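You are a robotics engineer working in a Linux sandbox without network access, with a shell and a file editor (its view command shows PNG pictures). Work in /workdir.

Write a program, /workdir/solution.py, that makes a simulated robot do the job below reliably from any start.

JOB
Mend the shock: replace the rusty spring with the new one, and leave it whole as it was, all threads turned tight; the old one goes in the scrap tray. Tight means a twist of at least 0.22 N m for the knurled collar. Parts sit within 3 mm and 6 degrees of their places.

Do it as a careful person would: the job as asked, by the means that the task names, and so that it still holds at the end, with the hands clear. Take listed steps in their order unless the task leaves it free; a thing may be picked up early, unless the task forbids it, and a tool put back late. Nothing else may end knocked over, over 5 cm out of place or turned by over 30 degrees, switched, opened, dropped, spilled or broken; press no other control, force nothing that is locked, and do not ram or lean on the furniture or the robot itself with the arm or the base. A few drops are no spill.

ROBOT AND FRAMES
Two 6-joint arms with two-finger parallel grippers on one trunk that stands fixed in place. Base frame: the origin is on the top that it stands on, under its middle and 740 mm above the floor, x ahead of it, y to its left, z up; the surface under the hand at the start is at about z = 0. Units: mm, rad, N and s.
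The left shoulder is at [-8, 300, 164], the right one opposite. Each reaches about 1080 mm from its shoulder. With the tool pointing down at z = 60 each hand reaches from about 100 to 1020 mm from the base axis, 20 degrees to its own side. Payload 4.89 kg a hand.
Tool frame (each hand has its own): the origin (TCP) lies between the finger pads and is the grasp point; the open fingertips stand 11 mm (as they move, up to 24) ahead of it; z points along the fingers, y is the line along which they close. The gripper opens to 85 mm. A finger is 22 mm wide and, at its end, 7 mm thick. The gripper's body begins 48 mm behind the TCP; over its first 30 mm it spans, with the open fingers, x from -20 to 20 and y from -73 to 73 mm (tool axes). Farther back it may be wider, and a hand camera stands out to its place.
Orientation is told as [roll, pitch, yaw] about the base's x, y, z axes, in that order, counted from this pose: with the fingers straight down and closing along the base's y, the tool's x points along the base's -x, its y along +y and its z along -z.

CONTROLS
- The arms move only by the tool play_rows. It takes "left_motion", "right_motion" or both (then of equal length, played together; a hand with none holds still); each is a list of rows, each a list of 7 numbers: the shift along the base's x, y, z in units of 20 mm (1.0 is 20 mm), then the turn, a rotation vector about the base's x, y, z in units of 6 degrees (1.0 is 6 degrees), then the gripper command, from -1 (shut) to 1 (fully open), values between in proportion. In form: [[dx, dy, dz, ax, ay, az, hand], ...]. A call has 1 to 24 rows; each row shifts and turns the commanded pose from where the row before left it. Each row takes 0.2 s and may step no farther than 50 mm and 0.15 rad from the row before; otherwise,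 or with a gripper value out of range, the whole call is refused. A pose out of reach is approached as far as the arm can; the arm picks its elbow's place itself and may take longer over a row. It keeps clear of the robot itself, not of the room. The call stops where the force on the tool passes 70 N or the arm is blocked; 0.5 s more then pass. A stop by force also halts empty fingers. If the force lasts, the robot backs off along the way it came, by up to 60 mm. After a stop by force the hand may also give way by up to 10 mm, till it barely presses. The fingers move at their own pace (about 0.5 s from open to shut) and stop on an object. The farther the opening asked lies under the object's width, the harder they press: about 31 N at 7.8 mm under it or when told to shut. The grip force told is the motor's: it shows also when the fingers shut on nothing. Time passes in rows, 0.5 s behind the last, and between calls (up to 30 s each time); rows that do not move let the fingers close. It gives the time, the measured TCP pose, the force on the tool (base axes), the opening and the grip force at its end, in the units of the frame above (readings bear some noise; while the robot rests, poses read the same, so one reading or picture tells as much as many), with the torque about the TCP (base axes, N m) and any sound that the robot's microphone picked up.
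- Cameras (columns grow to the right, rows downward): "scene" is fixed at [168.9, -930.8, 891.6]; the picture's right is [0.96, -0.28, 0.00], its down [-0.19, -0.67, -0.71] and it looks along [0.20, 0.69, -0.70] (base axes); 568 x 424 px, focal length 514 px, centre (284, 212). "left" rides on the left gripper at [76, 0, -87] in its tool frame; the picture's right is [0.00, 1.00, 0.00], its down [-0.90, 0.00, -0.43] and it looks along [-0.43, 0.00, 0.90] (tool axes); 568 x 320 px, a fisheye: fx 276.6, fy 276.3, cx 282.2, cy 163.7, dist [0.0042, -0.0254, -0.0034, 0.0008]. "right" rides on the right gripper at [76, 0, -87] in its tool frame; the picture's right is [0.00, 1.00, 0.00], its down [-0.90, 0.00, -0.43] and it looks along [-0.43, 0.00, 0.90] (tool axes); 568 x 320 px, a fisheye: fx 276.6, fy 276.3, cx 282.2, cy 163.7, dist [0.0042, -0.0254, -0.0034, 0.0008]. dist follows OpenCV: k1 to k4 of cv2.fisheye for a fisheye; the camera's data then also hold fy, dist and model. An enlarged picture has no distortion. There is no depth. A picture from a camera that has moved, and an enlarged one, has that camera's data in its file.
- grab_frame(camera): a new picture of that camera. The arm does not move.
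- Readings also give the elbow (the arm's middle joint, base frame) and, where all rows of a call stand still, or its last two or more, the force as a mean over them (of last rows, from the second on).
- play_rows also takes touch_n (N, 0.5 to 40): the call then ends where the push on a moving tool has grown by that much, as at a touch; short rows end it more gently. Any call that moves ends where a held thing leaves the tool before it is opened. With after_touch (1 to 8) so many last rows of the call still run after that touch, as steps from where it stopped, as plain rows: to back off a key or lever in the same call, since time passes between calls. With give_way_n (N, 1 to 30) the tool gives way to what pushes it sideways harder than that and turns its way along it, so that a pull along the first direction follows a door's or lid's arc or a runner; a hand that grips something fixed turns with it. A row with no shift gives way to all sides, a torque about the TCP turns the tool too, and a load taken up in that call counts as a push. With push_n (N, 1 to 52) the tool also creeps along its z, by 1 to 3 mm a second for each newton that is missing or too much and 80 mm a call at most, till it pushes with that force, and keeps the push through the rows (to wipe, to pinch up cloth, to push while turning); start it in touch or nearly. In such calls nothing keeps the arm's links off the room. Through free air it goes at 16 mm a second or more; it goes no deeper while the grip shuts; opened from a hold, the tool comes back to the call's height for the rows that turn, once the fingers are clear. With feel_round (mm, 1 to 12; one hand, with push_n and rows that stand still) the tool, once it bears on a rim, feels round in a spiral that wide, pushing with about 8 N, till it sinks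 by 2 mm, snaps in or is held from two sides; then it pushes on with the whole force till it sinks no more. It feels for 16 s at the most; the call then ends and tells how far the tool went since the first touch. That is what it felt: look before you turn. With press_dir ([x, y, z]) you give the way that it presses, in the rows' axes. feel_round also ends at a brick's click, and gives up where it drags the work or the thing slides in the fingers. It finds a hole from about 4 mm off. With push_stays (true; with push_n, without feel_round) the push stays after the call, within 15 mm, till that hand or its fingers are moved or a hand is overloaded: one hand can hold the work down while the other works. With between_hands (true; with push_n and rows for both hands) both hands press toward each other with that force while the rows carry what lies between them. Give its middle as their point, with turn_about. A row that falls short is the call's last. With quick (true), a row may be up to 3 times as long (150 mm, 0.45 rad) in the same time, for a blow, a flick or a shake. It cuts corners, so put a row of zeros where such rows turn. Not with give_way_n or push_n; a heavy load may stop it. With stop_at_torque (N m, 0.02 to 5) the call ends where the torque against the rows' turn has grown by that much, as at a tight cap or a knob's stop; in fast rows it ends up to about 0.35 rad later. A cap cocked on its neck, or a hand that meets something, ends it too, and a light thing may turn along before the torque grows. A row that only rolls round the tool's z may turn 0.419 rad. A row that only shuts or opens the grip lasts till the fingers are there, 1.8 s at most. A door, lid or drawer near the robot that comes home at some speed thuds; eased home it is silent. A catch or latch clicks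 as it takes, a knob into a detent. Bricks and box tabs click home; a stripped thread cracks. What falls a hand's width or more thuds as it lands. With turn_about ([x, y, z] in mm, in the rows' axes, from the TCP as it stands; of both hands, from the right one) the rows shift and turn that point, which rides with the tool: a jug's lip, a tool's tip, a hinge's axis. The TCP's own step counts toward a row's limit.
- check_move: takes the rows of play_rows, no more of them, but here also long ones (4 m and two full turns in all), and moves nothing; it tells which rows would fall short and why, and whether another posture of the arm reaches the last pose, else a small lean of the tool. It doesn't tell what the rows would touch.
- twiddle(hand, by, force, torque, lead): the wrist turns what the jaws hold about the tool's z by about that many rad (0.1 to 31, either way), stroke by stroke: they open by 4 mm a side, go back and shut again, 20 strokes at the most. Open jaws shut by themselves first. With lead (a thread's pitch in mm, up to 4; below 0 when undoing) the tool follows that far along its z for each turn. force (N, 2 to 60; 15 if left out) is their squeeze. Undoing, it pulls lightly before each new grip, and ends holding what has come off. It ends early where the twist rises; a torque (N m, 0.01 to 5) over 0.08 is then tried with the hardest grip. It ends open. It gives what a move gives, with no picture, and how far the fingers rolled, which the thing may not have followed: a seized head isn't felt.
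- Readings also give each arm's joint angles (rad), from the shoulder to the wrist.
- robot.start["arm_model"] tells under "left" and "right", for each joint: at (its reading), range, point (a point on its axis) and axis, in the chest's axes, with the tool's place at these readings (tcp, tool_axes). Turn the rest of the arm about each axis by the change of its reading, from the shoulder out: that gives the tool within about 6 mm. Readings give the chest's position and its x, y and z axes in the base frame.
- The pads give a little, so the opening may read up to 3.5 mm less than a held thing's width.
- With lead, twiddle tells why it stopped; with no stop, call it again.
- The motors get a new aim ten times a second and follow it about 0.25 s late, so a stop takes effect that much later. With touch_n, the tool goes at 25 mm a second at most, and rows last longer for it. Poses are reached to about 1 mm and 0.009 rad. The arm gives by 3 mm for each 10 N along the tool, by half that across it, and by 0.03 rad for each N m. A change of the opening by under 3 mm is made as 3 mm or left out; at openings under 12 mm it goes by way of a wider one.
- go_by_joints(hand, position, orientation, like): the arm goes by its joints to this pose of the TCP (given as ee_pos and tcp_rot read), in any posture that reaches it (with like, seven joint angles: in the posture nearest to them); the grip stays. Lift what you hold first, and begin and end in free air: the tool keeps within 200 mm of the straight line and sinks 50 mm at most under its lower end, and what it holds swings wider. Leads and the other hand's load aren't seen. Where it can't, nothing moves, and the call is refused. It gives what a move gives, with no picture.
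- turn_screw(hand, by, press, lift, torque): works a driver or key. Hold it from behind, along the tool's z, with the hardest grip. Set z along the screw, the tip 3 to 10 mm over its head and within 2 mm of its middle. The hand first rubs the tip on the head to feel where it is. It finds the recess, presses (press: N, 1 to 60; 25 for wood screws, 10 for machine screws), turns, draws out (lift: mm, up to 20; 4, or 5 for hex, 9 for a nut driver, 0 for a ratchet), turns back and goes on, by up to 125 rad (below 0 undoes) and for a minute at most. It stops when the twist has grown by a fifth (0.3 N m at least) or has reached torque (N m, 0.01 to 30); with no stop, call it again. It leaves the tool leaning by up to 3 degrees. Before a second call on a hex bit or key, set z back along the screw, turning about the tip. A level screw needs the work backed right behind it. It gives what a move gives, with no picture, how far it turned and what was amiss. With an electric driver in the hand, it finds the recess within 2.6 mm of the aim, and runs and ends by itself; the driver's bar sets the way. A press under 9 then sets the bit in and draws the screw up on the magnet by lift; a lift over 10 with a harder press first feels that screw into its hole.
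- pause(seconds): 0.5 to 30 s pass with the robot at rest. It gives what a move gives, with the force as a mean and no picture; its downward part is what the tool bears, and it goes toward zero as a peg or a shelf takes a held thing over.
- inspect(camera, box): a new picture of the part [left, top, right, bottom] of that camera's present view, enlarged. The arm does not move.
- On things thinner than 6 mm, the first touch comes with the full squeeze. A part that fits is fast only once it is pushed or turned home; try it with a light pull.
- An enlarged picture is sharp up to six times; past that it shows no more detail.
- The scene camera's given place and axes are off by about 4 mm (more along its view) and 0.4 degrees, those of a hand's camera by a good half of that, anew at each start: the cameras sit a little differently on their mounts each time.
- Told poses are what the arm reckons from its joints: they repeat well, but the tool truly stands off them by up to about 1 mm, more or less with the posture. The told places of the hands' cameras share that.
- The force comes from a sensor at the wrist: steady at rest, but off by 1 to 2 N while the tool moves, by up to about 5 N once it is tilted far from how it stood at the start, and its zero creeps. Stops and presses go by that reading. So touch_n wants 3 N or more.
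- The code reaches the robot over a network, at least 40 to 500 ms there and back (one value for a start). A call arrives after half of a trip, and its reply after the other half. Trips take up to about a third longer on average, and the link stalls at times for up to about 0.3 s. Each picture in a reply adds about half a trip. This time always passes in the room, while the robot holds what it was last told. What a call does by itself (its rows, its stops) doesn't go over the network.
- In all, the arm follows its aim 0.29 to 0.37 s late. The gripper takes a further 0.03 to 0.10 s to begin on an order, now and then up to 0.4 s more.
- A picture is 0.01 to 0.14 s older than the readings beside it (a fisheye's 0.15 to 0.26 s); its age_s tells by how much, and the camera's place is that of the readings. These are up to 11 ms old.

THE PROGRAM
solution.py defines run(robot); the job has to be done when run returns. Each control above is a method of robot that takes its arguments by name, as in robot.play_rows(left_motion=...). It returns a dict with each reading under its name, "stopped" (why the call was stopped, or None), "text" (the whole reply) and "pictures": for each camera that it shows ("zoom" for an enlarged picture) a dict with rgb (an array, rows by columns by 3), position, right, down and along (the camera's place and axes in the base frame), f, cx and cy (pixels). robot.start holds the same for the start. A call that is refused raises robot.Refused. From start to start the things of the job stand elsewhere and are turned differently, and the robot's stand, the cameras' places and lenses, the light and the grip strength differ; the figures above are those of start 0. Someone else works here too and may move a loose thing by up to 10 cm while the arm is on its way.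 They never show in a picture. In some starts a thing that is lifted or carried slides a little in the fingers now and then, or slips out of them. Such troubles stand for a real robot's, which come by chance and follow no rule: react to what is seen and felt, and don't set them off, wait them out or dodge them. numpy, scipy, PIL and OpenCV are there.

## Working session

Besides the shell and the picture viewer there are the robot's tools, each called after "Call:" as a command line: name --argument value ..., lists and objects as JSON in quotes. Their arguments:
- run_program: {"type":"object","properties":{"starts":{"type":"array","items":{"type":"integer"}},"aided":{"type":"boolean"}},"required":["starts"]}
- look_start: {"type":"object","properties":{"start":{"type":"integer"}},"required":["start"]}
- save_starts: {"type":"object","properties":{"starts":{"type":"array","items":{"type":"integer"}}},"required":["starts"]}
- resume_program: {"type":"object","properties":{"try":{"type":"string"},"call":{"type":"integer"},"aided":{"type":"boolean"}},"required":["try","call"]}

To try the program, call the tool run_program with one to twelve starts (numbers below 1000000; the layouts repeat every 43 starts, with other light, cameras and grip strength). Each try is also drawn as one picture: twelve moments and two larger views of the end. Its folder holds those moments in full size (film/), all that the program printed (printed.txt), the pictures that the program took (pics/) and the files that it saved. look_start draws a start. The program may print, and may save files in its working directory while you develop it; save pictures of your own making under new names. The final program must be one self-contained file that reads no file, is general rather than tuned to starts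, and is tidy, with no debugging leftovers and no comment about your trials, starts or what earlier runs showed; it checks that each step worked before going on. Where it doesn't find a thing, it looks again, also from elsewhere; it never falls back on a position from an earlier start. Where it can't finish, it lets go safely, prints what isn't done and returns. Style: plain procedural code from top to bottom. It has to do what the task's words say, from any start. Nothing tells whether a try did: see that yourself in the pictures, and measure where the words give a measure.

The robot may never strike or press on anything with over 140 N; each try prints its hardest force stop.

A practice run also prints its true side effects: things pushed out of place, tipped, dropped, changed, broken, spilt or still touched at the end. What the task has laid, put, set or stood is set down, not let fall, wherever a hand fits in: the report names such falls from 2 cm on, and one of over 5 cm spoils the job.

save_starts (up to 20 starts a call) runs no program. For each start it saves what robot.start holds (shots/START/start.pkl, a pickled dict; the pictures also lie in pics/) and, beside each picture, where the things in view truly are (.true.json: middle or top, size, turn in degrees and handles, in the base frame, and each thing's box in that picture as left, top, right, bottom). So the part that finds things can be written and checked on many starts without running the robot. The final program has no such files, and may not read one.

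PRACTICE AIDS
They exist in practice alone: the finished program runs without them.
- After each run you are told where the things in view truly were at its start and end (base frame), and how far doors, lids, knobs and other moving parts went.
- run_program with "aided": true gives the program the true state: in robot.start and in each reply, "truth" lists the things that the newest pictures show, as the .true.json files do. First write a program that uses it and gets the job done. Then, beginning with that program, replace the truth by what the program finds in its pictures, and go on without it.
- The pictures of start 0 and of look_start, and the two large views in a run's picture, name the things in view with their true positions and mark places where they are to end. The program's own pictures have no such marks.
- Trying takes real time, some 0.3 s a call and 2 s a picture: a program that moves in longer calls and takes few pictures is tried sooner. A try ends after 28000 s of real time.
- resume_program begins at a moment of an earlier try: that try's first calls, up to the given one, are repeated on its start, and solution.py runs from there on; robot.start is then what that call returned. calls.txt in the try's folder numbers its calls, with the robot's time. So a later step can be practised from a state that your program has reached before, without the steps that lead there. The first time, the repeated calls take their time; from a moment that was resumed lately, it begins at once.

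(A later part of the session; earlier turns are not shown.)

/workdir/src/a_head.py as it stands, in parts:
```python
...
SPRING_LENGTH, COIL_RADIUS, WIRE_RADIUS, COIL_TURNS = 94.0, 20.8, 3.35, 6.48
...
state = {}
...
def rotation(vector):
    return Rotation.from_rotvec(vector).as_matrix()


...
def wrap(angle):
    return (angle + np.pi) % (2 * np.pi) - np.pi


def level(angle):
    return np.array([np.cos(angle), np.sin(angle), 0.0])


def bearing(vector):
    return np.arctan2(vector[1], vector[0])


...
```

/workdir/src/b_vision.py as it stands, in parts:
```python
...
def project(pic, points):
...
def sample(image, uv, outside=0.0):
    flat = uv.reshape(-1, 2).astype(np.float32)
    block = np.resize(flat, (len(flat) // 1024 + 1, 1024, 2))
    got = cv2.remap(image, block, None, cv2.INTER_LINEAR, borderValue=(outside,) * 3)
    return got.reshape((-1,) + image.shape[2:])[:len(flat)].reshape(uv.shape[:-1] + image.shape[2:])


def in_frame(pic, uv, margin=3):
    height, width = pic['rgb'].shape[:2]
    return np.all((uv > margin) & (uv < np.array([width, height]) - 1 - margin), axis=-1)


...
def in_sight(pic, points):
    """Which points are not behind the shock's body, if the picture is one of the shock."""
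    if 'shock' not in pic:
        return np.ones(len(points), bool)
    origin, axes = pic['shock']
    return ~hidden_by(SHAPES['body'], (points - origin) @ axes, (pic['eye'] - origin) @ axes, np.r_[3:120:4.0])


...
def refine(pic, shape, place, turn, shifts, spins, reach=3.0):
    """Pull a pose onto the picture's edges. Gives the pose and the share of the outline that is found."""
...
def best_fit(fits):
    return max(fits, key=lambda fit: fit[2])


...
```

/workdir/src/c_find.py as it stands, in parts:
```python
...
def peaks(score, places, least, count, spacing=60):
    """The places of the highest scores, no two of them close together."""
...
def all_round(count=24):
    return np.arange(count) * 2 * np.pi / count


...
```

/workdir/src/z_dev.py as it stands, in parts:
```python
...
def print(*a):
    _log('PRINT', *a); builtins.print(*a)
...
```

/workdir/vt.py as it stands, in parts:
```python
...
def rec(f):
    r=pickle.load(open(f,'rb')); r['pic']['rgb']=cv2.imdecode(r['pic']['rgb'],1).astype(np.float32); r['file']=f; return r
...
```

```bash
cd /workdir && cat > /tmp/t4.py <<'EOF'
exec(open('vt.py').read())
def fwe(pic, place):
    turn=np.eye(3)
    place, turn, share = best_fit(refine(pic, 'spring', place, rotation(a * Z), [X, Y, Z], [Z], 2.0) for a in all_round(8))
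    angles = np.radians(np.arange(-182, 182))
    ring = place + np.array([[radius * level(a) + SPRING_LENGTH / 2 * Z for a in angles]
                             for radius in COIL_RADIUS + np.linspace(-2.6, 2.6, 9)])
    strip = np.log(sample(pic['rgb'], project(pic, ring))[..., 0] + 12)
    clear = cv2.erode(in_sight(pic, ring.reshape(-1, 3)).reshape(9, -1).astype(np.uint8), np.ones((5, 21)))
    step = np.abs(np.median((strip[:, :-4] + strip[:, 1:-3] - strip[:, 3:-1] - strip[:, 4:]) * clear[:, 2:-2], axis=0))
    ends = peaks(step, np.array([100*level(a) for a in angles[2:-2]]), 0, 4, 30)
    out=[]
    for e in ends:
        a=bearing(e); s=step[np.argmin(abs(wrap(angles[2:-2]-a)))]
        fit=refine(pic,'spring',place,rotation(a*Z),[X,Y,Z],[],3.0)
        out.append((int(np.degrees(a)),round(float(s),2),round(fit[2],2),round(fit[0][2],1)))
    return int(np.degrees(bearing(turn[:,0]))),round(share,2),out
for f in sorted(glob.glob('runs/02[012]*/view_*.pkl')):
    r=rec(f)
    name=r['locals'].get('name','')
    if r['caller'] in('look_on_shock','look_for') and 'spring' in name:
        pic=r['pic']; state.update(r['state'])
        tr=[t for t in (r['truth'] or []) if t['name']==name]
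        if not tr or tr[0]['tilt']>3 and tr[0]['tilt']<177: continue
        c=np.array(tr[0]['centre'],float)
        if not in_frame(pic,project(pic,c),50): continue
        if r['caller']=='look_on_shock': pic['shock'] = state['shock'], rotation(state['shock yaw'] * Z)
        print(f[5:],r['caller'][5:],name[:3],int(np.degrees(wrap(np.radians(tr[0]['yaw']+180)))),tr[0]['tilt'],*fwe(pic,c+[1,-1,0]))
EOF
python3 /tmp/t4.py | sed 's/np.float64//g'
```

```text
020_start0/view_0031.pkl for new -98 0 -96 0.85 [(-98, 0.46, 0.87, (47.4)), (-37, 0.08, 0.73, (50.3)), (-70, 0.05, 0.81, (48.1)), (127, 0.04, 0.58, (43.6))]
020_start0/view_0140.pkl on_shock rus 90 0 89 0.67 [(91, 0.71, 0.66, (103.9)), (168, 0.17, 0.6, (105.3)), (-131, 0.16, 0.58, (107.2)), (118, 0.11, 0.65, (104.3))]
020_start0/view_0162.pkl for rus 70 0 81 0.78 [(73, 0.23, 0.79, (52.2)), (132, 0.13, 0.65, (54.8)), (151, 0.13, 0.63, (56.5)), (-29, 0.1, 0.63, (46.5))]
020_start0/view_0169.pkl for rus 70 0 81 0.75 [(75, 0.34, 0.75, (52.3)), (147, 0.12, 0.62, (55.6)), (-117, 0.11, 0.44, (56.2)), (119, 0.1, 0.69, (54.3))]
020_start0/view_0175.pkl for rus 70 0 82 0.75 [(75, 0.34, 0.75, (52.5)), (149, 0.13, 0.6, (55.1)), (-117, 0.12, 0.43, (56.2)), (130, 0.11, 0.69, (54.4))]
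020_start22/view_0033.pkl for new -32 0 -31 0.9 [(-32, 0.87, 0.91, (48.4)), (69, 0.12, 0.45, (50.6)), (113, 0.07, 0.34, (47.6)), (-4, 0.05, 0.79, (49.3))]
020_start22/view_0144.pkl on_shock rus 90 0 45 0.76 [(90, 0.82, 0.73, (105.0)), (-129, 0.13, 0.59, (108.1)), (167, 0.13, 0.64, (106.1)), (138, 0.12, 0.69, (105.6))]
020_start22/view_0166.pkl for rus 75 0 83 0.76 [(76, 0.49, 0.78, (52.6)), (152, 0.13, 0.64, (56.0)), (14, 0.09, 0.69, (49.0)), (-73, 0.08, 0.57, (45.3))]
020_start22/view_0173.pkl for rus 75 0 82 0.77 [(76, 0.47, 0.76, (52.2)), (153, 0.12, 0.64, (56.1)), (-71, 0.11, 0.6, (44.9)), (10, 0.1, 0.64, (48.6))]
020_start22/view_0179.pkl for rus 75 0 82 0.76 [(76, 0.51, 0.73, (52.6)), (-70, 0.11, 0.61, (45.4)), (156, 0.1, 0.61, (57.1)), (-26, 0.09, 0.62, (46.8))]
020_start22/view_0205.pkl for rus 75 0 83 0.75 [(76, 0.46, 0.77, (52.2)), (155, 0.14, 0.63, (56.7)), (-74, 0.1, 0.6, (44.8)), (-9, 0.1, 0.6, (47.7))]
020_start22/view_0213.pkl for rus 75 0 83 0.74 [(76, 0.45, 0.77, (52.6)), (156, 0.13, 0.65, (57.1)), (-143, 0.12, 0.59, (60.1)), (-21, 0.11, 0.61, (47.4))]
020_start22/view_0221.pkl for rus 75 0 57 0.75 [(74, 0.4, 0.73, (52.5)), (154, 0.14, 0.61, (56.9)), (-18, 0.1, 0.61, (46.5)), (11, 0.09, 0.64, (48.5))]
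020_start22/view_0249.pkl for rus 75 0 84 0.75 [(75, 0.42, 0.77, (52.4)), (155, 0.11, 0.65, (56.7)), (-25, 0.1, 0.61, (46.7)), (-143, 0.1, 0.57, (59.7))]
020_start22/view_0258.pkl for rus 75 0 84 0.75 [(76, 0.5, 0.72, (52.4)), (150, 0.14, 0.6, (55.4)), (-17, 0.1, 0.59, (47.8)), (132, 0.09, 0.67, (54.4))]
020_start22/view_0266.pkl for rus 75 0 84 0.75 [(77, 0.47, 0.73, (52.3)), (151, 0.18, 0.6, (55.7)), (10, 0.1, 0.58, (51.6)), (-21, 0.1, 0.57, (51.3))]
020_start22/view_0294.pkl for rus 75 0 84 0.75 [(77, 0.56, 0.76, (52.7)), (150, 0.16, 0.63, (56.4)), (-19, 0.1, 0.64, (47.8)), (15, 0.09, 0.64, (49.5))]
020_start22/view_0303.pkl for rus 75 0 57 0.75 [(75, 0.85, 0.76, (52.6)), (152, 0.14, 0.64, (56.6)), (13, 0.1, 0.63, (49.1)), (109, 0.1, 0.73, (54.0))]
020_start22/view_0311.pkl for rus 75 0 83 0.75 [(76, 0.81, 0.73, (52.6)), (149, 0.16, 0.65, (56.6)), (-24, 0.12, 0.49, (49.7)), (130, 0.11, 0.68, (55.1))]
020_start22/view_0340.pkl for rus 75 0 84 0.75 [(75, 0.83, 0.75, (52.6)), (149, 0.16, 0.64, (56.7)), (119, 0.12, 0.66, (54.7)), (-26, 0.11, 0.52, (50.6))]
020_start22/view_0349.pkl for rus 75 0 85 0.75 [(75, 0.21, 0.78, (52.5)), (154, 0.11, 0.62, (56.1)), (136, 0.11, 0.67, (55.4)), (-127, 0.1, 0.48, (57.1))]
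020_start22/view_0357.pkl for rus 75 0 85 0.75 [(75, 0.19, 0.75, (52.6)), (-25, 0.11, 0.51, (50.3)), (156, 0.1, 0.63, (56.7)), (-127, 0.1, 0.46, (56.2))]
020_start22/view_0385.pkl for rus 75 0 84 0.74 [(74, 0.25, 0.74, (52.5)), (157, 0.11, 0.6, (56.6)), (-126, 0.1, 0.48, (56.3)), (-24, 0.1, 0.54, (50.2))]
021_start0/view_0031.pkl for new -98 0 -92 0.88 [(-98, 0.61, 0.89, (47.5)), (27, 0.06, 0.65, (51.0)), (-52, 0.05, 0.78, (48.7)), (122, 0.05, 0.71, (40.2))]
021_start0/view_0154.pkl on_shock rus 90 0 45 0.66 [(90, 0.8, 0.67, (104.5)), (168, 0.15, 0.55, (106.3)), (-129, 0.14, 0.57, (108.1)), (150, 0.11, 0.55, (105.5))]
021_start0/view_0176.pkl for rus 68 0 81 0.75 [(73, 0.3, 0.75, (52.4)), (149, 0.15, 0.6, (56.8)), (-149, 0.11, 0.5, (55.0)), (5, 0.1, 0.61, (49.3))]
021_start0/view_0183.pkl for rus 68 0 81 0.74 [(74, 0.31, 0.73, (52.7)), (146, 0.15, 0.65, (56.3)), (4, 0.11, 0.63, (49.0)), (116, 0.11, 0.72, (54.2))]
021_start0/view_0189.pkl for rus 68 0 82 0.74 [(70, 0.23, 0.76, (52.3)), (149, 0.15, 0.62, (55.6)), (129, 0.12, 0.66, (54.8)), (-117, 0.1, 0.43, (56.0))]
021_start0/view_0216.pkl for rus 68 0 80 0.75 [(73, 0.49, 0.76, (52.6)), (146, 0.16, 0.62, (55.2)), (123, 0.14, 0.72, (53.9)), (-151, 0.11, 0.46, (55.7))]
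021_start0/view_0224.pkl for rus 68 0 81 0.74 [(69, 0.17, 0.76, (52.8)), (150, 0.14, 0.63, (56.9)), (131, 0.11, 0.65, (56.1)), (-31, 0.09, 0.59, (47.6))]
021_start0/view_0232.pkl for rus 68 0 81 0.72 [(69, 0.17, 0.76, (52.7)), (151, 0.13, 0.63, (56.8)), (90, 0.12, 0.69, (53.5)), (131, 0.12, 0.63, (55.9))]
021_start0/view_0259.pkl for rus 68 0 81 0.71 [(68, 0.16, 0.74, (52.7)), (149, 0.12, 0.63, (57.2)), (-32, 0.11, 0.58, (47.5)), (129, 0.09, 0.62, (56.2))]
021_start0/view_0268.pkl for rus 68 0 83 0.71 [(72, 0.57, 0.74, (52.6)), (145, 0.2, 0.64, (54.5)), (102, 0.12, 0.73, (53.5)), (-21, 0.11, 0.52, (50.6))]
021_start0/view_0276.pkl for rus 68 0 82 0.76 [(72, 0.57, 0.74, (52.7)), (145, 0.16, 0.63, (53.9)), (6, 0.1, 0.63, (49.6)), (-34, 0.09, 0.47, (50.2))]
021_start0/view_0304.pkl for rus 67 0 82 0.74 [(71, 0.58, 0.73, (52.5)), (144, 0.15, 0.6, (53.7)), (2, 0.1, 0.62, (48.9)), (-78, 0.09, 0.59, (45.0))]
021_start0/view_0313.pkl for rus 67 0 58 0.76 [(69, 0.72, 0.75, (52.2)), (112, 0.16, 0.71, (53.8)), (143, 0.13, 0.65, (55.8)), (-138, 0.1, 0.45, (59.1))]
021_start0/view_0321.pkl for rus 67 0 58 0.76 [(69, 0.62, 0.76, (52.8)), (143, 0.14, 0.64, (56.2)), (-27, 0.11, 0.61, (47.6)), (1, 0.11, 0.61, (49.5))]
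021_start0/view_0349.pkl for rus 60 0 56 0.77 [(62, 0.55, 0.77, (52.7)), (136, 0.16, 0.66, (56.7)), (118, 0.12, 0.68, (55.4)), (-5, 0.09, 0.63, (49.3))]
021_start0/view_0358.pkl for rus 60 0 81 0.72 [(142, 0.16, 0.61, (55.6)), (62, 0.15, 0.75, (52.2)), (-142, 0.11, 0.47, (57.1)), (-87, 0.1, 0.6, (43.9))]
021_start0/view_0366.pkl for rus 60 0 81 0.72 [(141, 0.13, 0.61, (55.8)), (-87, 0.13, 0.59, (44.3)), (-141, 0.11, 0.53, (57.5)), (59, 0.1, 0.72, (52.4))]
021_start0/view_0394.pkl for rus 58 0 51 0.73 [(138, 0.16, 0.59, (55.7)), (59, 0.12, 0.72, (52.9)), (-14, 0.11, 0.54, (50.4)), (-42, 0.11, 0.59, (47.4))]
021_start1/view_0030.pkl for new -162 0 -13 0.66 [(-48, 1.26, 0.61, (56.1)), (-72, 0.52, 0.68, (53.9)), (-173, 0.39, 0.43, (57.1)), (-28, 0.14, 0.58, (58.0))]
021_start1/view_0142.pkl on_shock rus 90 0 88 0.73 [(91, 0.87, 0.7, (105.6)), (168, 0.13, 0.59, (106.4)), (-130, 0.13, 0.58, (107.8)), (118, 0.11, 0.72, (105.3))]
021_start1/view_0164.pkl for rus 75 0 81 0.77 [(76, 0.5, 0.77, (52.5)), (153, 0.12, 0.64, (56.6)), (97, 0.1, 0.74, (53.0)), (9, 0.1, 0.67, (48.8))]
021_start1/view_0171.pkl for rus 75 0 82 0.77 [(76, 0.42, 0.75, (52.5)), (155, 0.14, 0.64, (56.8)), (-75, 0.12, 0.6, (45.4)), (-144, 0.1, 0.45, (56.2))]
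021_start1/view_0177.pkl for rus 75 0 82 0.75 [(76, 0.42, 0.73, (52.7)), (-73, 0.13, 0.58, (45.2)), (154, 0.12, 0.62, (57.0)), (-130, 0.11, 0.45, (56.1))]
021_start1/view_0204.pkl for rus 75 0 82 0.77 [(76, 0.37, 0.75, (52.4)), (154, 0.13, 0.62, (56.7)), (-72, 0.13, 0.6, (45.2)), (-44, 0.1, 0.63, (46.3))]
021_start1/view_0212.pkl for rus 75 0 52 0.76 [(74, 0.33, 0.75, (52.3)), (-26, 0.11, 0.63, (46.4)), (10, 0.11, 0.66, (48.7)), (157, 0.1, 0.63, (57.1))]
021_start1/view_0220.pkl for rus 75 0 54 0.76 [(74, 0.36, 0.78, (52.2)), (154, 0.15, 0.64, (56.7)), (-142, 0.11, 0.41, (57.8)), (-26, 0.1, 0.64, (46.1))]
021_start1/view_0248.pkl for rus 75 0 80 0.75 [(75, 0.38, 0.77, (53.1)), (156, 0.13, 0.64, (57.6)), (-128, 0.1, 0.44, (56.9)), (-29, 0.1, 0.64, (46.8))]
021_start1/view_0257.pkl for rus 75 0 84 0.73 [(77, 0.56, 0.72, (52.7)), (151, 0.16, 0.64, (55.7)), (15, 0.1, 0.6, (49.4)), (-19, 0.1, 0.57, (48.7))]
021_start1/view_0265.pkl for rus 75 0 84 0.73 [(78, 0.45, 0.76, (52.4)), (150, 0.17, 0.64, (55.9)), (-133, 0.1, 0.54, (59.9)), (-28, 0.1, 0.51, (50.7))]
021_start1/view_0293.pkl for rus 75 0 84 0.75 [(76, 0.55, 0.72, (52.6)), (150, 0.14, 0.64, (56.1)), (130, 0.1, 0.69, (54.1)), (-29, 0.1, 0.55, (50.7))]
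021_start1/view_0302.pkl for rus 75 0 15 0.72 [(75, 0.22, 0.73, (52.1)), (152, 0.16, 0.62, (55.7)), (132, 0.11, 0.62, (54.7)), (11, 0.11, 0.68, (49.2))]
021_start1/view_0310.pkl for rus 75 0 15 0.72 [(75, 0.29, 0.76, (52.7)), (153, 0.13, 0.63, (56.5)), (134, 0.12, 0.63, (55.3)), (-131, 0.11, 0.43, (49.5))]
021_start1/view_0338.pkl for rus 73 0 52 0.76 [(74, 0.2, 0.75, (52.8)), (153, 0.13, 0.62, (56.4)), (-73, 0.11, 0.57, (45.3)), (9, 0.11, 0.69, (49.7))]
021_start1/view_0347.pkl for rus 73 0 84 0.75 [(75, 0.91, 0.74, (52.3)), (148, 0.16, 0.65, (56.6)), (-26, 0.11, 0.51, (50.9)), (9, 0.1, 0.64, (48.8))]
021_start1/view_0355.pkl for rus 73 0 83 0.75 [(75, 0.85, 0.74, (52.5)), (149, 0.16, 0.67, (56.5)), (129, 0.1, 0.7, (55.0)), (-26, 0.09, 0.64, (46.7))]
021_start1/view_0384.pkl for rus 73 0 85 0.75 [(75, 0.87, 0.74, (52.6)), (147, 0.13, 0.65, (56.6)), (-73, 0.11, 0.56, (45.2)), (9, 0.1, 0.59, (49.4))]
021_start21/view_0031.pkl for new -86 0 -93 0.77 [(-85, 1.03, 0.77, (48.4)), (-29, 0.08, 0.71, (50.8)), (-59, 0.07, 0.77, (49.1)), (127, 0.05, 0.59, (47.1))]
021_start21/view_0145.pkl on_shock rus 90 0 87 0.69 [(91, 0.77, 0.66, (104.9)), (-130, 0.13, 0.6, (107.6)), (168, 0.12, 0.56, (106.4)), (118, 0.11, 0.68, (105.7))]
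021_start21/view_0167.pkl for rus 75 0 56 0.71 [(75, 0.37, 0.71, (52.5)), (155, 0.17, 0.57, (56.5)), (10, 0.11, 0.6, (49.1)), (125, 0.1, 0.63, (54.5))]
021_start21/view_0174.pkl for rus 75 0 83 0.74 [(76, 0.44, 0.72, (52.3)), (154, 0.13, 0.63, (53.7)), (-111, 0.1, 0.44, (56.6)), (-19, 0.1, 0.58, (47.1))]
021_start21/view_0180.pkl for rus 75 0 83 0.75 [(76, 0.42, 0.74, (52.5)), (152, 0.12, 0.57, (54.1)), (125, 0.1, 0.7, (54.1)), (-19, 0.09, 0.59, (47.0))]
021_start21/view_0207.pkl for rus 75 0 82 0.73 [(76, 0.42, 0.71, (52.1)), (152, 0.11, 0.55, (53.9)), (-18, 0.11, 0.62, (46.8)), (14, 0.1, 0.65, (48.8))]
021_start21/view_0215.pkl for rus 75 0 58 0.75 [(74, 0.35, 0.72, (52.7)), (155, 0.13, 0.61, (57.2)), (-71, 0.1, 0.55, (45.3)), (14, 0.09, 0.63, (49.9))]
021_start21/view_0223.pkl for rus 75 0 59 0.72 [(74, 0.36, 0.72, (52.6)), (155, 0.13, 0.59, (57.2)), (-15, 0.12, 0.58, (47.2)), (-142, 0.11, 0.43, (56.4))]
021_start21/view_0252.pkl for rus 75 0 84 0.71 [(75, 0.41, 0.72, (52.6)), (156, 0.12, 0.62, (57.4)), (-19, 0.1, 0.57, (47.1)), (-127, 0.09, 0.39, (56.7))]
021_start21/view_0261.pkl for rus 75 0 85 0.72 [(76, 0.72, 0.73, (53.0)), (150, 0.14, 0.61, (56.8)), (121, 0.11, 0.66, (54.7)), (-72, 0.1, 0.58, (45.1))]
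021_start21/view_0269.pkl for rus 75 0 85 0.72 [(76, 0.75, 0.73, (51.9)), (150, 0.16, 0.61, (56.0)), (-26, 0.11, 0.54, (50.4)), (130, 0.1, 0.64, (54.5))]
021_start21/view_0297.pkl for rus 75 0 85 0.73 [(76, 0.76, 0.73, (52.8)), (149, 0.16, 0.64, (56.7)), (115, 0.13, 0.68, (54.0)), (15, 0.1, 0.63, (50.8))]
021_start21/view_0306.pkl for rus 75 0 84 0.72 [(77, 0.47, 0.72, (52.8)), (153, 0.14, 0.62, (53.7)), (-25, 0.09, 0.51, (51.3)), (-72, 0.09, 0.56, (45.3))]
021_start21/view_0314.pkl for rus 75 0 84 0.7 [(78, 0.54, 0.69, (52.3)), (151, 0.16, 0.58, (53.1)), (-129, 0.1, 0.46, (56.0)), (11, 0.1, 0.54, (51.3))]
021_start21/view_0342.pkl for rus 75 0 85 0.69 [(77, 0.5, 0.69, (52.6)), (152, 0.19, 0.6, (53.8)), (-15, 0.11, 0.49, (51.3)), (133, 0.1, 0.63, (54.1))]
021_start21/view_0351.pkl for rus 75 0 57 0.72 [(76, 0.2, 0.71, (53.0)), (11, 0.11, 0.56, (50.8)), (-18, 0.11, 0.41, (50.1)), (155, 0.11, 0.6, (56.6))]
021_start21/view_0359.pkl for rus 75 0 85 0.71 [(75, 0.19, 0.71, (52.8)), (135, 0.1, 0.62, (55.4)), (13, 0.1, 0.63, (50.5)), (155, 0.1, 0.6, (56.9))]
021_start21/view_0387.pkl for rus 75 0 84 0.72 [(75, 0.24, 0.73, (52.1)), (10, 0.11, 0.64, (49.8)), (-26, 0.1, 0.54, (46.9)), (158, 0.09, 0.59, (56.5))]
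021_start22/view_0033.pkl for new -32 0 -27 0.9 [(-32, 0.9, 0.9, (48.3)), (101, 0.12, 0.34, (46.8)), (63, 0.1, 0.48, (48.5)), (82, 0.08, 0.44, (50.2))]
021_start22/view_0147.pkl on_shock rus 90 0 45 0.72 [(90, 0.77, 0.71, (104.8)), (-131, 0.19, 0.61, (108.3)), (168, 0.14, 0.6, (106.6)), (149, 0.11, 0.64, (106.1))]
021_start22/view_0170.pkl for rus 75 0 57 0.76 [(74, 0.44, 0.76, (52.3)), (154, 0.12, 0.67, (56.2)), (8, 0.11, 0.64, (48.7)), (-26, 0.1, 0.65, (46.8))]
021_start22/view_0177.pkl for rus 75 0 57 0.76 [(74, 0.46, 0.76, (52.3)), (154, 0.13, 0.63, (56.5)), (-72, 0.13, 0.59, (44.9)), (17, 0.1, 0.64, (49.6))]
021_start22/view_0183.pkl for rus 75 0 57 0.75 [(74, 0.48, 0.72, (52.2)), (154, 0.16, 0.61, (56.2)), (-71, 0.11, 0.62, (44.8)), (135, 0.09, 0.64, (54.9))]
021_start22/view_0209.pkl for rus 75 0 56 0.77 [(74, 0.42, 0.75, (52.0)), (153, 0.14, 0.62, (56.3)), (-72, 0.13, 0.58, (44.6)), (14, 0.1, 0.65, (49.0))]
021_start22/view_0217.pkl for rus 75 0 57 0.74 [(74, 0.44, 0.74, (52.3)), (155, 0.15, 0.63, (56.7)), (-19, 0.12, 0.62, (46.5)), (19, 0.1, 0.64, (49.6))]
021_start22/view_0225.pkl for rus 75 0 83 0.75 [(76, 0.37, 0.77, (52.5)), (156, 0.14, 0.64, (57.0)), (-19, 0.12, 0.62, (46.5)), (137, 0.1, 0.64, (56.1))]
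021_start22/view_0253.pkl for rus 75 0 83 0.76 [(75, 0.43, 0.78, (52.4)), (155, 0.13, 0.65, (56.8)), (-25, 0.12, 0.64, (46.4)), (-143, 0.1, 0.59, (59.7))]
021_start22/view_0262.pkl for rus 75 0 84 0.76 [(76, 0.46, 0.74, (52.4)), (150, 0.16, 0.67, (56.4)), (-14, 0.1, 0.59, (48.1)), (132, 0.1, 0.66, (54.2))]
021_start22/view_0270.pkl for rus 75 0 83 0.77 [(77, 0.5, 0.72, (52.5)), (151, 0.16, 0.59, (55.1)), (-131, 0.1, 0.47, (59.9)), (-24, 0.1, 0.54, (50.6))]
021_start22/view_0299.pkl for rus 75 0 83 0.74 [(76, 0.52, 0.74, (52.3)), (152, 0.18, 0.65, (55.8)), (133, 0.1, 0.7, (54.1)), (-17, 0.09, 0.63, (47.3))]
021_start22/view_0308.pkl for rus 75 0 86 0.76 [(75, 0.17, 0.75, (52.7)), (154, 0.1, 0.63, (56.2)), (-140, 0.09, 0.5, (57.6)), (10, 0.09, 0.6, (50.4))]
021_start22/view_0316.pkl for rus 75 0 85 0.76 [(75, 0.2, 0.75, (52.5)), (156, 0.11, 0.61, (56.3)), (-72, 0.1, 0.59, (44.8)), (-22, 0.1, 0.54, (50.8))]
021_start22/view_0344.pkl for rus 73 0 57 0.76 [(75, 0.19, 0.75, (52.5)), (155, 0.13, 0.62, (56.4)), (135, 0.12, 0.63, (55.2)), (-72, 0.09, 0.56, (45.6))]
021_start22/view_0353.pkl for rus 73 0 83 0.75 [(75, 0.83, 0.75, (52.5)), (147, 0.18, 0.67, (56.5)), (-22, 0.12, 0.61, (47.2)), (119, 0.1, 0.63, (54.8))]
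021_start22/view_0361.pkl for rus 73 0 83 0.76 [(75, 0.89, 0.74, (52.5)), (148, 0.14, 0.66, (56.6)), (119, 0.13, 0.68, (54.3)), (-111, 0.1, 0.43, (57.3))]
021_start22/view_0389.pkl for rus 73 0 83 0.74 [(75, 0.85, 0.74, (52.7)), (150, 0.15, 0.63, (57.1)), (11, 0.11, 0.64, (49.2)), (-22, 0.11, 0.61, (47.6))]
021_start26/view_0030.pkl for new 4 0 -1 0.81 [(8, 0.32, 0.8, (48.0)), (94, 0.07, 0.61, (49.8)), (-76, 0.05, 0.68, (43.9)), (-44, 0.05, 0.72, (45.5))]
021_start26/view_0141.pkl on_shock rus 90 0 45 0.64 [(89, 0.43, 0.59, (104.5)), (169, 0.13, 0.56, (106.4)), (-136, 0.12, 0.44, (109.3)), (-116, 0.11, 0.48, (109.4))]
021_start26/view_0164.pkl for rus 104 0 97 0.73 [(104, 0.74, 0.74, (52.0)), (-112, 0.13, 0.45, (56.0)), (38, 0.1, 0.59, (48.9)), (-42, 0.1, 0.53, (45.0))]
< truncated lines 99-160 >
...))]
021_start37/view_0338.pkl for rus 75 0 55 0.69 [(75, 0.29, 0.72, (52.2)), (154, 0.13, 0.6, (55.9)), (-72, 0.1, 0.56, (44.7)), (-130, 0.09, 0.35, (55.0))]
021_start37/view_0347.pkl for rus 75 0 87 0.74 [(76, 0.81, 0.77, (52.4)), (150, 0.15, 0.67, (56.5)), (115, 0.11, 0.74, (53.6)), (-72, 0.09, 0.61, (44.8))]
021_start37/view_0355.pkl for rus 75 0 54 0.73 [(75, 0.67, 0.75, (52.4)), (151, 0.14, 0.62, (56.4)), (8, 0.09, 0.59, (49.1)), (-22, 0.09, 0.59, (47.6))]
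021_start37/view_0383.pkl for rus 75 0 88 0.71 [(76, 0.85, 0.73, (52.6)), (149, 0.15, 0.62, (56.7)), (131, 0.12, 0.63, (54.9)), (-19, 0.09, 0.49, (51.3))]
021_start39/view_0032.pkl for new -9 0 -7 0.87 [(-6, 0.54, 0.87, (48.1)), (114, 0.09, 0.62, (50.8)), (79, 0.06, 0.61, (50.3)), (141, 0.05, 0.61, (51.4))]
021_start39/view_0146.pkl on_shock rus 90 0 45 0.69 [(90, 0.64, 0.69, (104.9)), (170, 0.16, 0.6, (106.8)), (139, 0.16, 0.6, (105.8)), (-126, 0.15, 0.6, (108.2))]
021_start39/view_0168.pkl for rus 104 0 123 0.71 [(106, 1.05, 0.71, (53.0)), (142, 0.16, 0.7, (54.1)), (-177, 0.14, 0.61, (57.0)), (163, 0.11, 0.6, (55.5))]
021_start39/view_0175.pkl for rus 104 0 123 0.75 [(106, 0.7, 0.77, (52.9)), (4, 0.11, 0.6, (47.7)), (46, 0.11, 0.63, (49.9)), (-14, 0.11, 0.61, (46.9))]
021_start39/view_0181.pkl for rus 104 0 99 0.72 [(105, 0.75, 0.76, (52.5)), (42, 0.11, 0.6, (49.5)), (166, 0.1, 0.63, (55.7)), (-174, 0.1, 0.61, (56.9))]
021_start39/view_0208.pkl for rus 104 0 123 0.73 [(107, 0.73, 0.75, (52.9)), (-177, 0.12, 0.62, (57.0)), (40, 0.1, 0.6, (49.3)), (158, 0.09, 0.64, (55.4))]
021_start39/view_0216.pkl for rus 104 0 98 0.72 [(105, 1.11, 0.72, (52.7)), (-176, 0.12, 0.64, (54.2)), (163, 0.11, 0.64, (54.5)), (43, 0.11, 0.63, (51.6))]
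021_start39/view_0224.pkl for rus 104 0 98 0.69 [(105, 1.12, 0.69, (52.9)), (-180, 0.13, 0.58, (54.5)), (-41, 0.12, 0.5, (46.9)), (-99, 0.11, 0.48, (56.9))]
021_start39/view_0252.pkl for rus 104 0 127 0.7 [(106, 1.1, 0.72, (52.8)), (-179, 0.12, 0.63, (55.9)), (129, 0.11, 0.68, (53.4)), (-100, 0.11, 0.5, (59.5))]
021_start39/view_0261.pkl for rus 104 0 98 0.74 [(105, 0.66, 0.75, (52.6)), (39, 0.15, 0.61, (49.7)), (-174, 0.14, 0.65, (56.9)), (-43, 0.09, 0.6, (45.5))]
021_start39/view_0269.pkl for rus 104 0 98 0.75 [(105, 0.66, 0.76, (52.7)), (41, 0.13, 0.6, (49.6)), (-43, 0.13, 0.61, (45.3)), (-112, 0.12, 0.51, (56.4))]
021_start39/view_0297.pkl for rus 104 0 98 0.73 [(104, 0.74, 0.74, (52.7)), (43, 0.14, 0.64, (49.9)), (-112, 0.13, 0.51, (56.5)), (167, 0.12, 0.65, (56.2))]
021_start39/view_0306.pkl for rus 104 0 98 0.75 [(104, 0.95, 0.75, (52.6)), (166, 0.13, 0.71, (56.6)), (-176, 0.12, 0.66, (57.1)), (-82, 0.11, 0.44, (55.1))]
021_start39/view_0314.pkl for rus 104 0 98 0.74 [(104, 0.9, 0.76, (52.6)), (165, 0.12, 0.67, (56.2)), (-176, 0.11, 0.66, (57.2)), (40, 0.11, 0.6, (49.3))]
021_start39/view_0342.pkl for rus 119 0 104 0.76 [(119, 1.2, 0.75, (52.7)), (-160, 0.13, 0.65, (57.0)), (156, 0.11, 0.71, (54.2)), (-27, 0.11, 0.6, (45.0))]
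021_start39/view_0351.pkl for rus 119 0 101 0.64 [(119, 0.58, 0.65, (52.9)), (-165, 0.13, 0.55, (55.0)), (54, 0.09, 0.57, (51.8)), (4, 0.09, 0.52, (50.8))]
021_start39/view_0356.pkl for rus 119 0 101 0.83 [(121, 0.38, 0.82, (52.9)), (-160, 0.1, 0.72, (56.6)), (-36, 0.09, 0.66, (45.0)), (64, 0.09, 0.73, (51.0))]
021_start39/view_0364.pkl for rus 119 0 132 0.68 [(119, 0.52, 0.67, (52.9)), (-167, 0.14, 0.6, (54.6)), (54, 0.1, 0.62, (51.9)), (36, 0.09, 0.55, (51.7))]
021_start39/view_0392.pkl for rus 104 0 126 0.69 [(105, 0.83, 0.68, (52.8)), (138, 0.13, 0.68, (54.0)), (-180, 0.11, 0.56, (54.4)), (34, 0.11, 0.57, (51.8))]
021_start4/view_0029.pkl for new -86 0 -94 0.82 [(-87, 0.46, 0.83, (47.4)), (80, 0.03, 0.56, (48.8)), (-24, 0.03, 0.74, (50.3)), (125, 0.03, 0.56, (44.8))]
021_start4/view_0140.pkl on_shock rus 90 0 89 0.72 [(91, 0.74, 0.69, (105.4)), (170, 0.14, 0.65, (106.5)), (-132, 0.14, 0.58, (107.4)), (-88, 0.09, 0.56, (108.8))]
021_start4/view_0162.pkl for rus 76 0 82 0.76 [(76, 0.53, 0.73, (51.9)), (-72, 0.16, 0.56, (44.4)), (155, 0.15, 0.61, (56.2)), (11, 0.09, 0.62, (48.4))]
021_start4/view_0169.pkl for rus 76 0 84 0.76 [(76, 0.65, 0.76, (51.8)), (10, 0.11, 0.62, (47.9)), (155, 0.11, 0.64, (55.7)), (135, 0.09, 0.66, (54.3))]
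021_start4/view_0175.pkl for rus 76 0 55 0.76 [(75, 0.61, 0.75, (52.3)), (153, 0.16, 0.62, (54.0)), (9, 0.1, 0.64, (48.3)), (96, 0.08, 0.73, (53.0))]
021_start4/view_0203.pkl for rus 76 0 83 0.77 [(76, 0.49, 0.73, (52.6)), (153, 0.11, 0.63, (56.6)), (10, 0.1, 0.65, (48.5)), (-43, 0.09, 0.57, (46.4))]
021_start4/view_0211.pkl for rus 76 0 82 0.74 [(77, 0.4, 0.72, (52.6)), (156, 0.14, 0.59, (57.1)), (138, 0.09, 0.63, (56.2)), (-128, 0.09, 0.41, (56.0))]
021_start4/view_0219.pkl for rus 76 0 81 0.73 [(76, 0.42, 0.74, (52.8)), (156, 0.13, 0.61, (57.3)), (12, 0.1, 0.6, (49.4)), (-29, 0.09, 0.59, (46.9))]
021_start4/view_0247.pkl for rus 77 0 83 0.74 [(79, 0.46, 0.73, (52.3)), (159, 0.13, 0.61, (56.8)), (140, 0.1, 0.6, (55.9)), (-23, 0.09, 0.56, (47.4))]
021_start4/view_0256.pkl for rus 77 0 87 0.72 [(79, 0.96, 0.73, (52.0)), (152, 0.14, 0.62, (55.8)), (121, 0.11, 0.66, (53.7)), (13, 0.1, 0.59, (49.9))]
021_start4/view_0264.pkl for rus 77 0 117 0.71 [(79, 1.03, 0.74, (52.0)), (108, 0.13, 0.72, (52.9)), (150, 0.12, 0.62, (55.6)), (-106, 0.09, 0.43, (60.6))]
021_start4/view_0292.pkl for rus 77 0 86 0.72 [(81, 0.59, 0.78, (52.1)), (153, 0.18, 0.64, (55.8)), (-128, 0.1, 0.44, (59.3)), (-19, 0.1, 0.64, (46.7))]
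021_start4/view_0301.pkl for rus 77 0 85 0.75 [(78, 0.28, 0.75, (52.3)), (161, 0.12, 0.64, (56.2)), (-69, 0.11, 0.6, (44.2)), (-137, 0.1, 0.49, (57.0))]
021_start4/view_0309.pkl for rus 77 0 85 0.76 [(78, 0.29, 0.76, (52.1)), (13, 0.11, 0.64, (49.0)), (141, 0.1, 0.67, (55.3)), (161, 0.1, 0.63, (56.2))]
021_start4/view_0338.pkl for rus 84 0 88 0.74 [(84, 0.99, 0.75, (52.4)), (157, 0.16, 0.64, (56.4)), (18, 0.1, 0.57, (51.4)), (139, 0.1, 0.65, (54.6))]
021_start4/view_0347.pkl for rus 84 0 87 0.74 [(83, 0.3, 0.77, (52.5)), (-63, 0.1, 0.6, (44.9)), (19, 0.1, 0.61, (49.4)), (166, 0.1, 0.61, (56.8))]
021_start4/view_0355.pkl for rus 84 0 86 0.75 [(84, 0.46, 0.77, (52.3)), (19, 0.1, 0.61, (49.1)), (167, 0.1, 0.66, (56.7)), (-64, 0.1, 0.61, (44.7))]
021_start4/view_0383.pkl for rus 84 0 57 0.74 [(83, 0.42, 0.76, (52.5)), (165, 0.12, 0.65, (57.0)), (21, 0.1, 0.62, (49.5)), (-63, 0.09, 0.58, (45.2))]
021_start6/view_0030.pkl for new -139 0 -137 0.83 [(-139, 0.44, 0.84, (48.3)), (-39, 0.05, 0.59, (50.7)), (32, 0.04, 0.52, (50.8)), (-110, 0.03, 0.78, (49.1))]
021_start6/view_0143.pkl on_shock rus 90 0 45 0.61 [(89, 0.5, 0.58, (104.7)), (108, 0.14, 0.57, (105.0)), (170, 0.14, 0.54, (106.6)), (-91, 0.1, 0.49, (108.5))]
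021_start6/view_0165.pkl for rus 104 0 97 0.73 [(104, 0.72, 0.74, (52.0)), (-176, 0.11, 0.6, (55.8)), (-113, 0.09, 0.46, (55.8)), (40, 0.09, 0.57, (48.8))]
021_start6/view_0172.pkl for rus 104 0 93 0.7 [(104, 1.09, 0.68, (52.2)), (71, 0.14, 0.68, (51.1)), (-177, 0.13, 0.6, (55.4)), (-67, 0.12, 0.52, (46.3))]
021_start6/view_0178.pkl for rus 104 0 96 0.74 [(104, 1.05, 0.7, (52.0)), (74, 0.13, 0.69, (51.1)), (-176, 0.12, 0.59, (55.6)), (-68, 0.11, 0.5, (46.5))]
021_start6/view_0204.pkl for rus 104 0 95 0.7 [(105, 1.12, 0.67, (52.1)), (-67, 0.12, 0.47, (46.0)), (67, 0.11, 0.61, (50.7)), (-177, 0.11, 0.6, (55.6))]
021_start6/view_0212.pkl for rus 104 0 95 0.68 [(105, 1.11, 0.69, (52.1)), (-178, 0.13, 0.57, (54.4)), (163, 0.1, 0.57, (54.0)), (40, 0.09, 0.61, (51.5))]
021_start6/view_0220.pkl for rus 104 0 129 0.66 [(106, 1.1, 0.66, (52.4)), (-178, 0.13, 0.57, (55.5)), (163, 0.1, 0.66, (53.7)), (41, 0.1, 0.61, (51.5))]
021_start6/view_0248.pkl for rus 104 0 96 0.69 [(105, 1.16, 0.66, (52.3)), (-179, 0.13, 0.56, (54.5)), (46, 0.09, 0.59, (51.4)), (21, 0.08, 0.6, (51.0))]
021_start6/view_0257.pkl for rus 104 0 131 0.73 [(105, 0.4, 0.75, (52.4)), (40, 0.13, 0.6, (49.3)), (-42, 0.13, 0.61, (45.0)), (170, 0.11, 0.65, (55.5))]
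021_start6/view_0265.pkl for rus 104 0 98 0.72 [(104, 0.42, 0.75, (52.4)), (42, 0.13, 0.61, (49.5)), (-42, 0.11, 0.58, (45.0)), (167, 0.11, 0.65, (55.6))]
021_start6/view_0293.pkl for rus 106 0 98 0.74 [(104, 0.41, 0.75, (52.2)), (40, 0.14, 0.59, (49.3)), (-40, 0.12, 0.6, (44.8)), (168, 0.1, 0.66, (55.6))]
021_start6/view_0302.pkl for rus 106 0 98 0.73 [(105, 0.85, 0.73, (52.2)), (167, 0.13, 0.64, (55.8)), (-112, 0.09, 0.44, (58.0)), (41, 0.09, 0.58, (49.2))]
021_start6/view_0310.pkl for rus 106 0 97 0.7 [(105, 0.9, 0.72, (52.2)), (167, 0.13, 0.66, (56.3)), (-174, 0.11, 0.62, (57.1)), (145, 0.11, 0.67, (53.8))]
021_start6/view_0338.pkl for rus 106 0 99 0.72 [(105, 0.87, 0.71, (52.2)), (167, 0.14, 0.64, (55.8)), (-175, 0.14, 0.6, (56.9)), (39, 0.09, 0.57, (49.4))]
021_start6/view_0347.pkl for rus 106 0 93 0.68 [(105, 0.77, 0.67, (52.2)), (-179, 0.13, 0.56, (54.8)), (39, 0.1, 0.57, (51.7)), (124, 0.09, 0.66, (52.8))]
021_start6/view_0352.pkl for rus 106 0 98 0.78 [(106, 0.3, 0.79, (52.1)), (126, 0.13, 0.79, (52.7)), (167, 0.1, 0.72, (55.2)), (-111, 0.1, 0.58, (58.1))]
021_start6/view_0360.pkl for rus 106 0 92 0.64 [(105, 0.85, 0.66, (52.2)), (-180, 0.12, 0.59, (54.9)), (48, 0.09, 0.57, (51.8)), (-115, 0.08, 0.52, (56.1))]
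021_start6/view_0365.pkl for rus 106 0 98 0.78 [(106, 0.35, 0.79, (52.3)), (-175, 0.11, 0.67, (56.3)), (166, 0.11, 0.71, (55.4)), (-111, 0.11, 0.52, (56.1))]
021_start6/view_0393.pkl for rus 106 0 127 0.69 [(106, 0.87, 0.69, (52.1)), (-180, 0.13, 0.58, (54.7)), (-81, 0.1, 0.5, (59.9)), (62, 0.09, 0.57, (51.5))]
021_start8/view_0031.pkl for new 40 0 75 0.83 [(43, 0.4, 0.85, (47.9)), (119, 0.07, 0.7, (52.1)), (145, 0.06, 0.61, (50.9)), (-111, 0.06, 0.56, (51.9))]
021_start8/view_0140.pkl on_shock rus 90 0 133 0.67 [(92, 0.73, 0.72, (105.0)), (-132, 0.15, 0.6, (108.1)), (169, 0.13, 0.6, (106.8)), (151, 0.12, 0.67, (106.6))]
021_start8/view_0162.pkl for rus 75 0 86 0.74 [(76, 0.49, 0.72, (52.6)), (-70, 0.13, 0.62, (44.8)), (155, 0.11, 0.62, (56.8)), (136, 0.11, 0.63, (55.6))]
021_start8/view_0169.pkl for rus 75 0 88 0.77 [(76, 0.53, 0.72, (52.3)), (153, 0.16, 0.64, (55.4)), (-24, 0.08, 0.59, (46.8)), (-72, 0.08, 0.56, (44.7))]
021_start8/view_0175.pkl for rus 75 0 88 0.75 [(76, 0.56, 0.73, (52.7)), (152, 0.12, 0.63, (55.4)), (112, 0.08, 0.75, (53.6)), (9, 0.08, 0.64, (48.8))]
021_start8/view_0201.pkl for rus 75 0 86 0.74 [(76, 0.54, 0.75, (52.7)), (153, 0.16, 0.61, (55.4)), (-17, 0.1, 0.64, (47.4)), (13, 0.08, 0.65, (49.0))]
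021_start8/view_0209.pkl for rus 75 0 86 0.73 [(75, 0.54, 0.77, (52.5)), (156, 0.12, 0.68, (56.9)), (9, 0.09, 0.61, (48.8)), (137, 0.09, 0.65, (55.8))]
021_start8/view_0217.pkl for rus 75 0 87 0.74 [(75, 0.51, 0.75, (52.1)), (157, 0.13, 0.67, (56.9)), (137, 0.1, 0.68, (55.6)), (10, 0.1, 0.63, (48.7))]
021_start8/view_0246.pkl for rus 77 0 86 0.73 [(78, 0.45, 0.75, (52.2)), (159, 0.12, 0.65, (56.6)), (-15, 0.1, 0.6, (47.2)), (-140, 0.09, 0.57, (58.9))]
021_start8/view_0255.pkl for rus 77 0 91 0.74 [(79, 0.56, 0.72, (52.3)), (154, 0.18, 0.69, (54.0)), (-18, 0.09, 0.62, (47.0)), (13, 0.09, 0.64, (48.7))]
021_start8/view_0263.pkl for rus 77 0 91 0.73 [(78, 0.52, 0.69, (52.3)), (153, 0.16, 0.68, (53.8)), (-14, 0.1, 0.57, (51.3)), (14, 0.09, 0.5, (50.4))]
021_start8/view_0327.pkl for rus 143 0 170 0.75 [(144, 1.17, 0.77, (48.7)), (-140, 0.12, 0.61, (52.6)), (-158, 0.1, 0.68, (50.7)), (164, 0.09, 0.77, (49.4))]
021_start8/view_0353.pkl for rus 108 0 128 0.79 [(110, 0.86, 0.79, (52.3)), (-174, 0.11, 0.63, (56.6)), (-77, 0.11, 0.42, (58.9)), (43, 0.09, 0.65, (49.3))]
021_start8/view_0360.pkl for rus 108 0 131 0.73 [(110, 0.89, 0.72, (52.5)), (-176, 0.13, 0.65, (54.8)), (43, 0.09, 0.58, (49.9)), (-97, 0.09, 0.46, (60.3))]
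021_start8/view_0366.pkl for rus 108 0 170 0.71 [(111, 0.94, 0.74, (52.1)), (-177, 0.14, 0.64, (54.1)), (-113, 0.09, 0.52, (59.3)), (40, 0.09, 0.57, (51.2))]
021_start8/view_0393.pkl for rus 108 0 131 0.75 [(108, 0.88, 0.72, (52.7)), (-176, 0.15, 0.58, (55.8)), (-115, 0.1, 0.48, (58.7)), (44, 0.08, 0.56, (51.8))]
022_start0/view_0031.pkl for new -98 0 -92 0.87 [(-98, 0.6, 0.88, (47.6)), (18, 0.06, 0.67, (50.8)), (-80, 0.05, 0.84, (48.1)), (43, 0.05, 0.66, (51.3))]
022_start0/view_0144.pkl on_shock rus 90 0 45 0.68 [(90, 0.74, 0.65, (104.5)), (-129, 0.15, 0.59, (107.9)), (168, 0.14, 0.61, (106.5)), (139, 0.1, 0.62, (105.4))]
022_start0/view_0169.pkl for rus 72 0 81 0.76 [(77, 0.31, 0.75, (52.7)), (155, 0.13, 0.63, (56.8)), (-76, 0.12, 0.6, (45.0)), (133, 0.1, 0.62, (55.1))]
022_start0/view_0175.pkl for new -98 0 -96 0.83 [(-98, 0.59, 0.82, (48.3)), (-54, 0.05, 0.78, (50.1)), (-5, 0.04, 0.63, (51.6)), (93, 0.04, 0.57, (44.5))]
022_start0/view_0202.pkl on_shock new 24 0 -45 0.83 [(-126, 0.09, 0.77, (103.6)), (-108, 0.07, 0.8, (103.8)), (-151, 0.07, 0.84, (102.9)), (133, 0.06, 0.66, (105.0))]
022_start0/view_0369.pkl for rus 72 0 81 0.75 [(73, 0.27, 0.76, (51.9)), (152, 0.19, 0.61, (56.1)), (-71, 0.13, 0.58, (44.7)), (-23, 0.1, 0.61, (46.9))]
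022_start22/view_0033.pkl for new -32 0 -27 0.9 [(-32, 0.9, 0.9, (48.3)), (63, 0.13, 0.45, (49.1)), (104, 0.11, 0.35, (46.0)), (86, 0.09, 0.4, (49.5))]
022_start22/view_0144.pkl on_shock rus 90 0 87 0.74 [(91, 0.81, 0.72, (104.6)), (169, 0.15, 0.64, (105.8)), (-131, 0.12, 0.54, (108.2)), (111, 0.11, 0.74, (104.8))]
022_start22/view_0168.pkl for rus 75 0 58 0.74 [(74, 0.46, 0.73, (52.4)), (155, 0.14, 0.59, (56.8)), (18, 0.1, 0.65, (49.5)), (136, 0.1, 0.6, (55.6))]
022_start22/view_0174.pkl for new -32 0 -31 0.92 [(-32, 0.86, 0.92, (48.6)), (81, 0.17, 0.46, (50.8)), (-5, 0.06, 0.8, (49.3)), (102, 0.06, 0.33, (45.1))]
022_start22/view_0202.pkl for new 11 0 3 0.89 [(14, 0.44, 0.9, (47.8)), (135, 0.06, 0.58, (50.9)), (-142, 0.05, 0.71, (40.8)), (163, 0.04, 0.59, (50.3))]
022_start22/view_0228.pkl on_shock new 88 0 45 0.9 [(87, 0.51, 0.85, (105.7)), (118, 0.07, 0.83, (106.1)), (-125, 0.06, 0.8, (107.7)), (-89, 0.06, 0.6, (109.6))]
022_start22/view_0398.pkl for rus 75 0 82 0.74 [(76, 0.46, 0.73, (52.4)), (-71, 0.13, 0.6, (45.1)), (154, 0.12, 0.59, (56.8)), (8, 0.1, 0.62, (49.2))]
022_start27/view_0031.pkl for new -13 0 -12 0.86 [(-10, 0.31, 0.83, (48.5)), (121, 0.07, 0.53, (51.2)), (101, 0.05, 0.56, (51.0)), (80, 0.04, 0.59, (50.5))]
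022_start27/view_0150.pkl on_shock rus 90 0 45 0.77 [(90, 0.66, 0.73, (104.4)), (170, 0.14, 0.58, (106.4)), (-129, 0.12, 0.55, (108.6)), (-96, 0.1, 0.54, (109.8))]
022_start27/view_0174.pkl for rus 75 0 53 0.73 [(75, 0.38, 0.75, (51.8)), (155, 0.11, 0.63, (56.4)), (-71, 0.11, 0.59, (44.3)), (136, 0.11, 0.64, (55.2))]
022_start27/view_0180.pkl for new -13 0 -11 0.85 [(-10, 0.3, 0.83, (48.3)), (106, 0.1, 0.58, (50.8)), (61, 0.06, 0.6, (52.0)), (124, 0.05, 0.57, (51.0))]
022_start27/view_0207.pkl on_shock new 20 0 41 0.87 [(144, 0.06, 0.71, (107.3)), (-94, 0.05, 0.73, (104.1)), (-123, 0.05, 0.64, (108.3)), (85, 0.05, 0.73, (106.8))]
022_start27/view_0382.pkl for rus 75 0 81 0.75 [(76, 0.42, 0.75, (51.9)), (-73, 0.12, 0.56, (44.8)), (154, 0.11, 0.6, (56.3)), (3, 0.09, 0.63, (47.9))]
```

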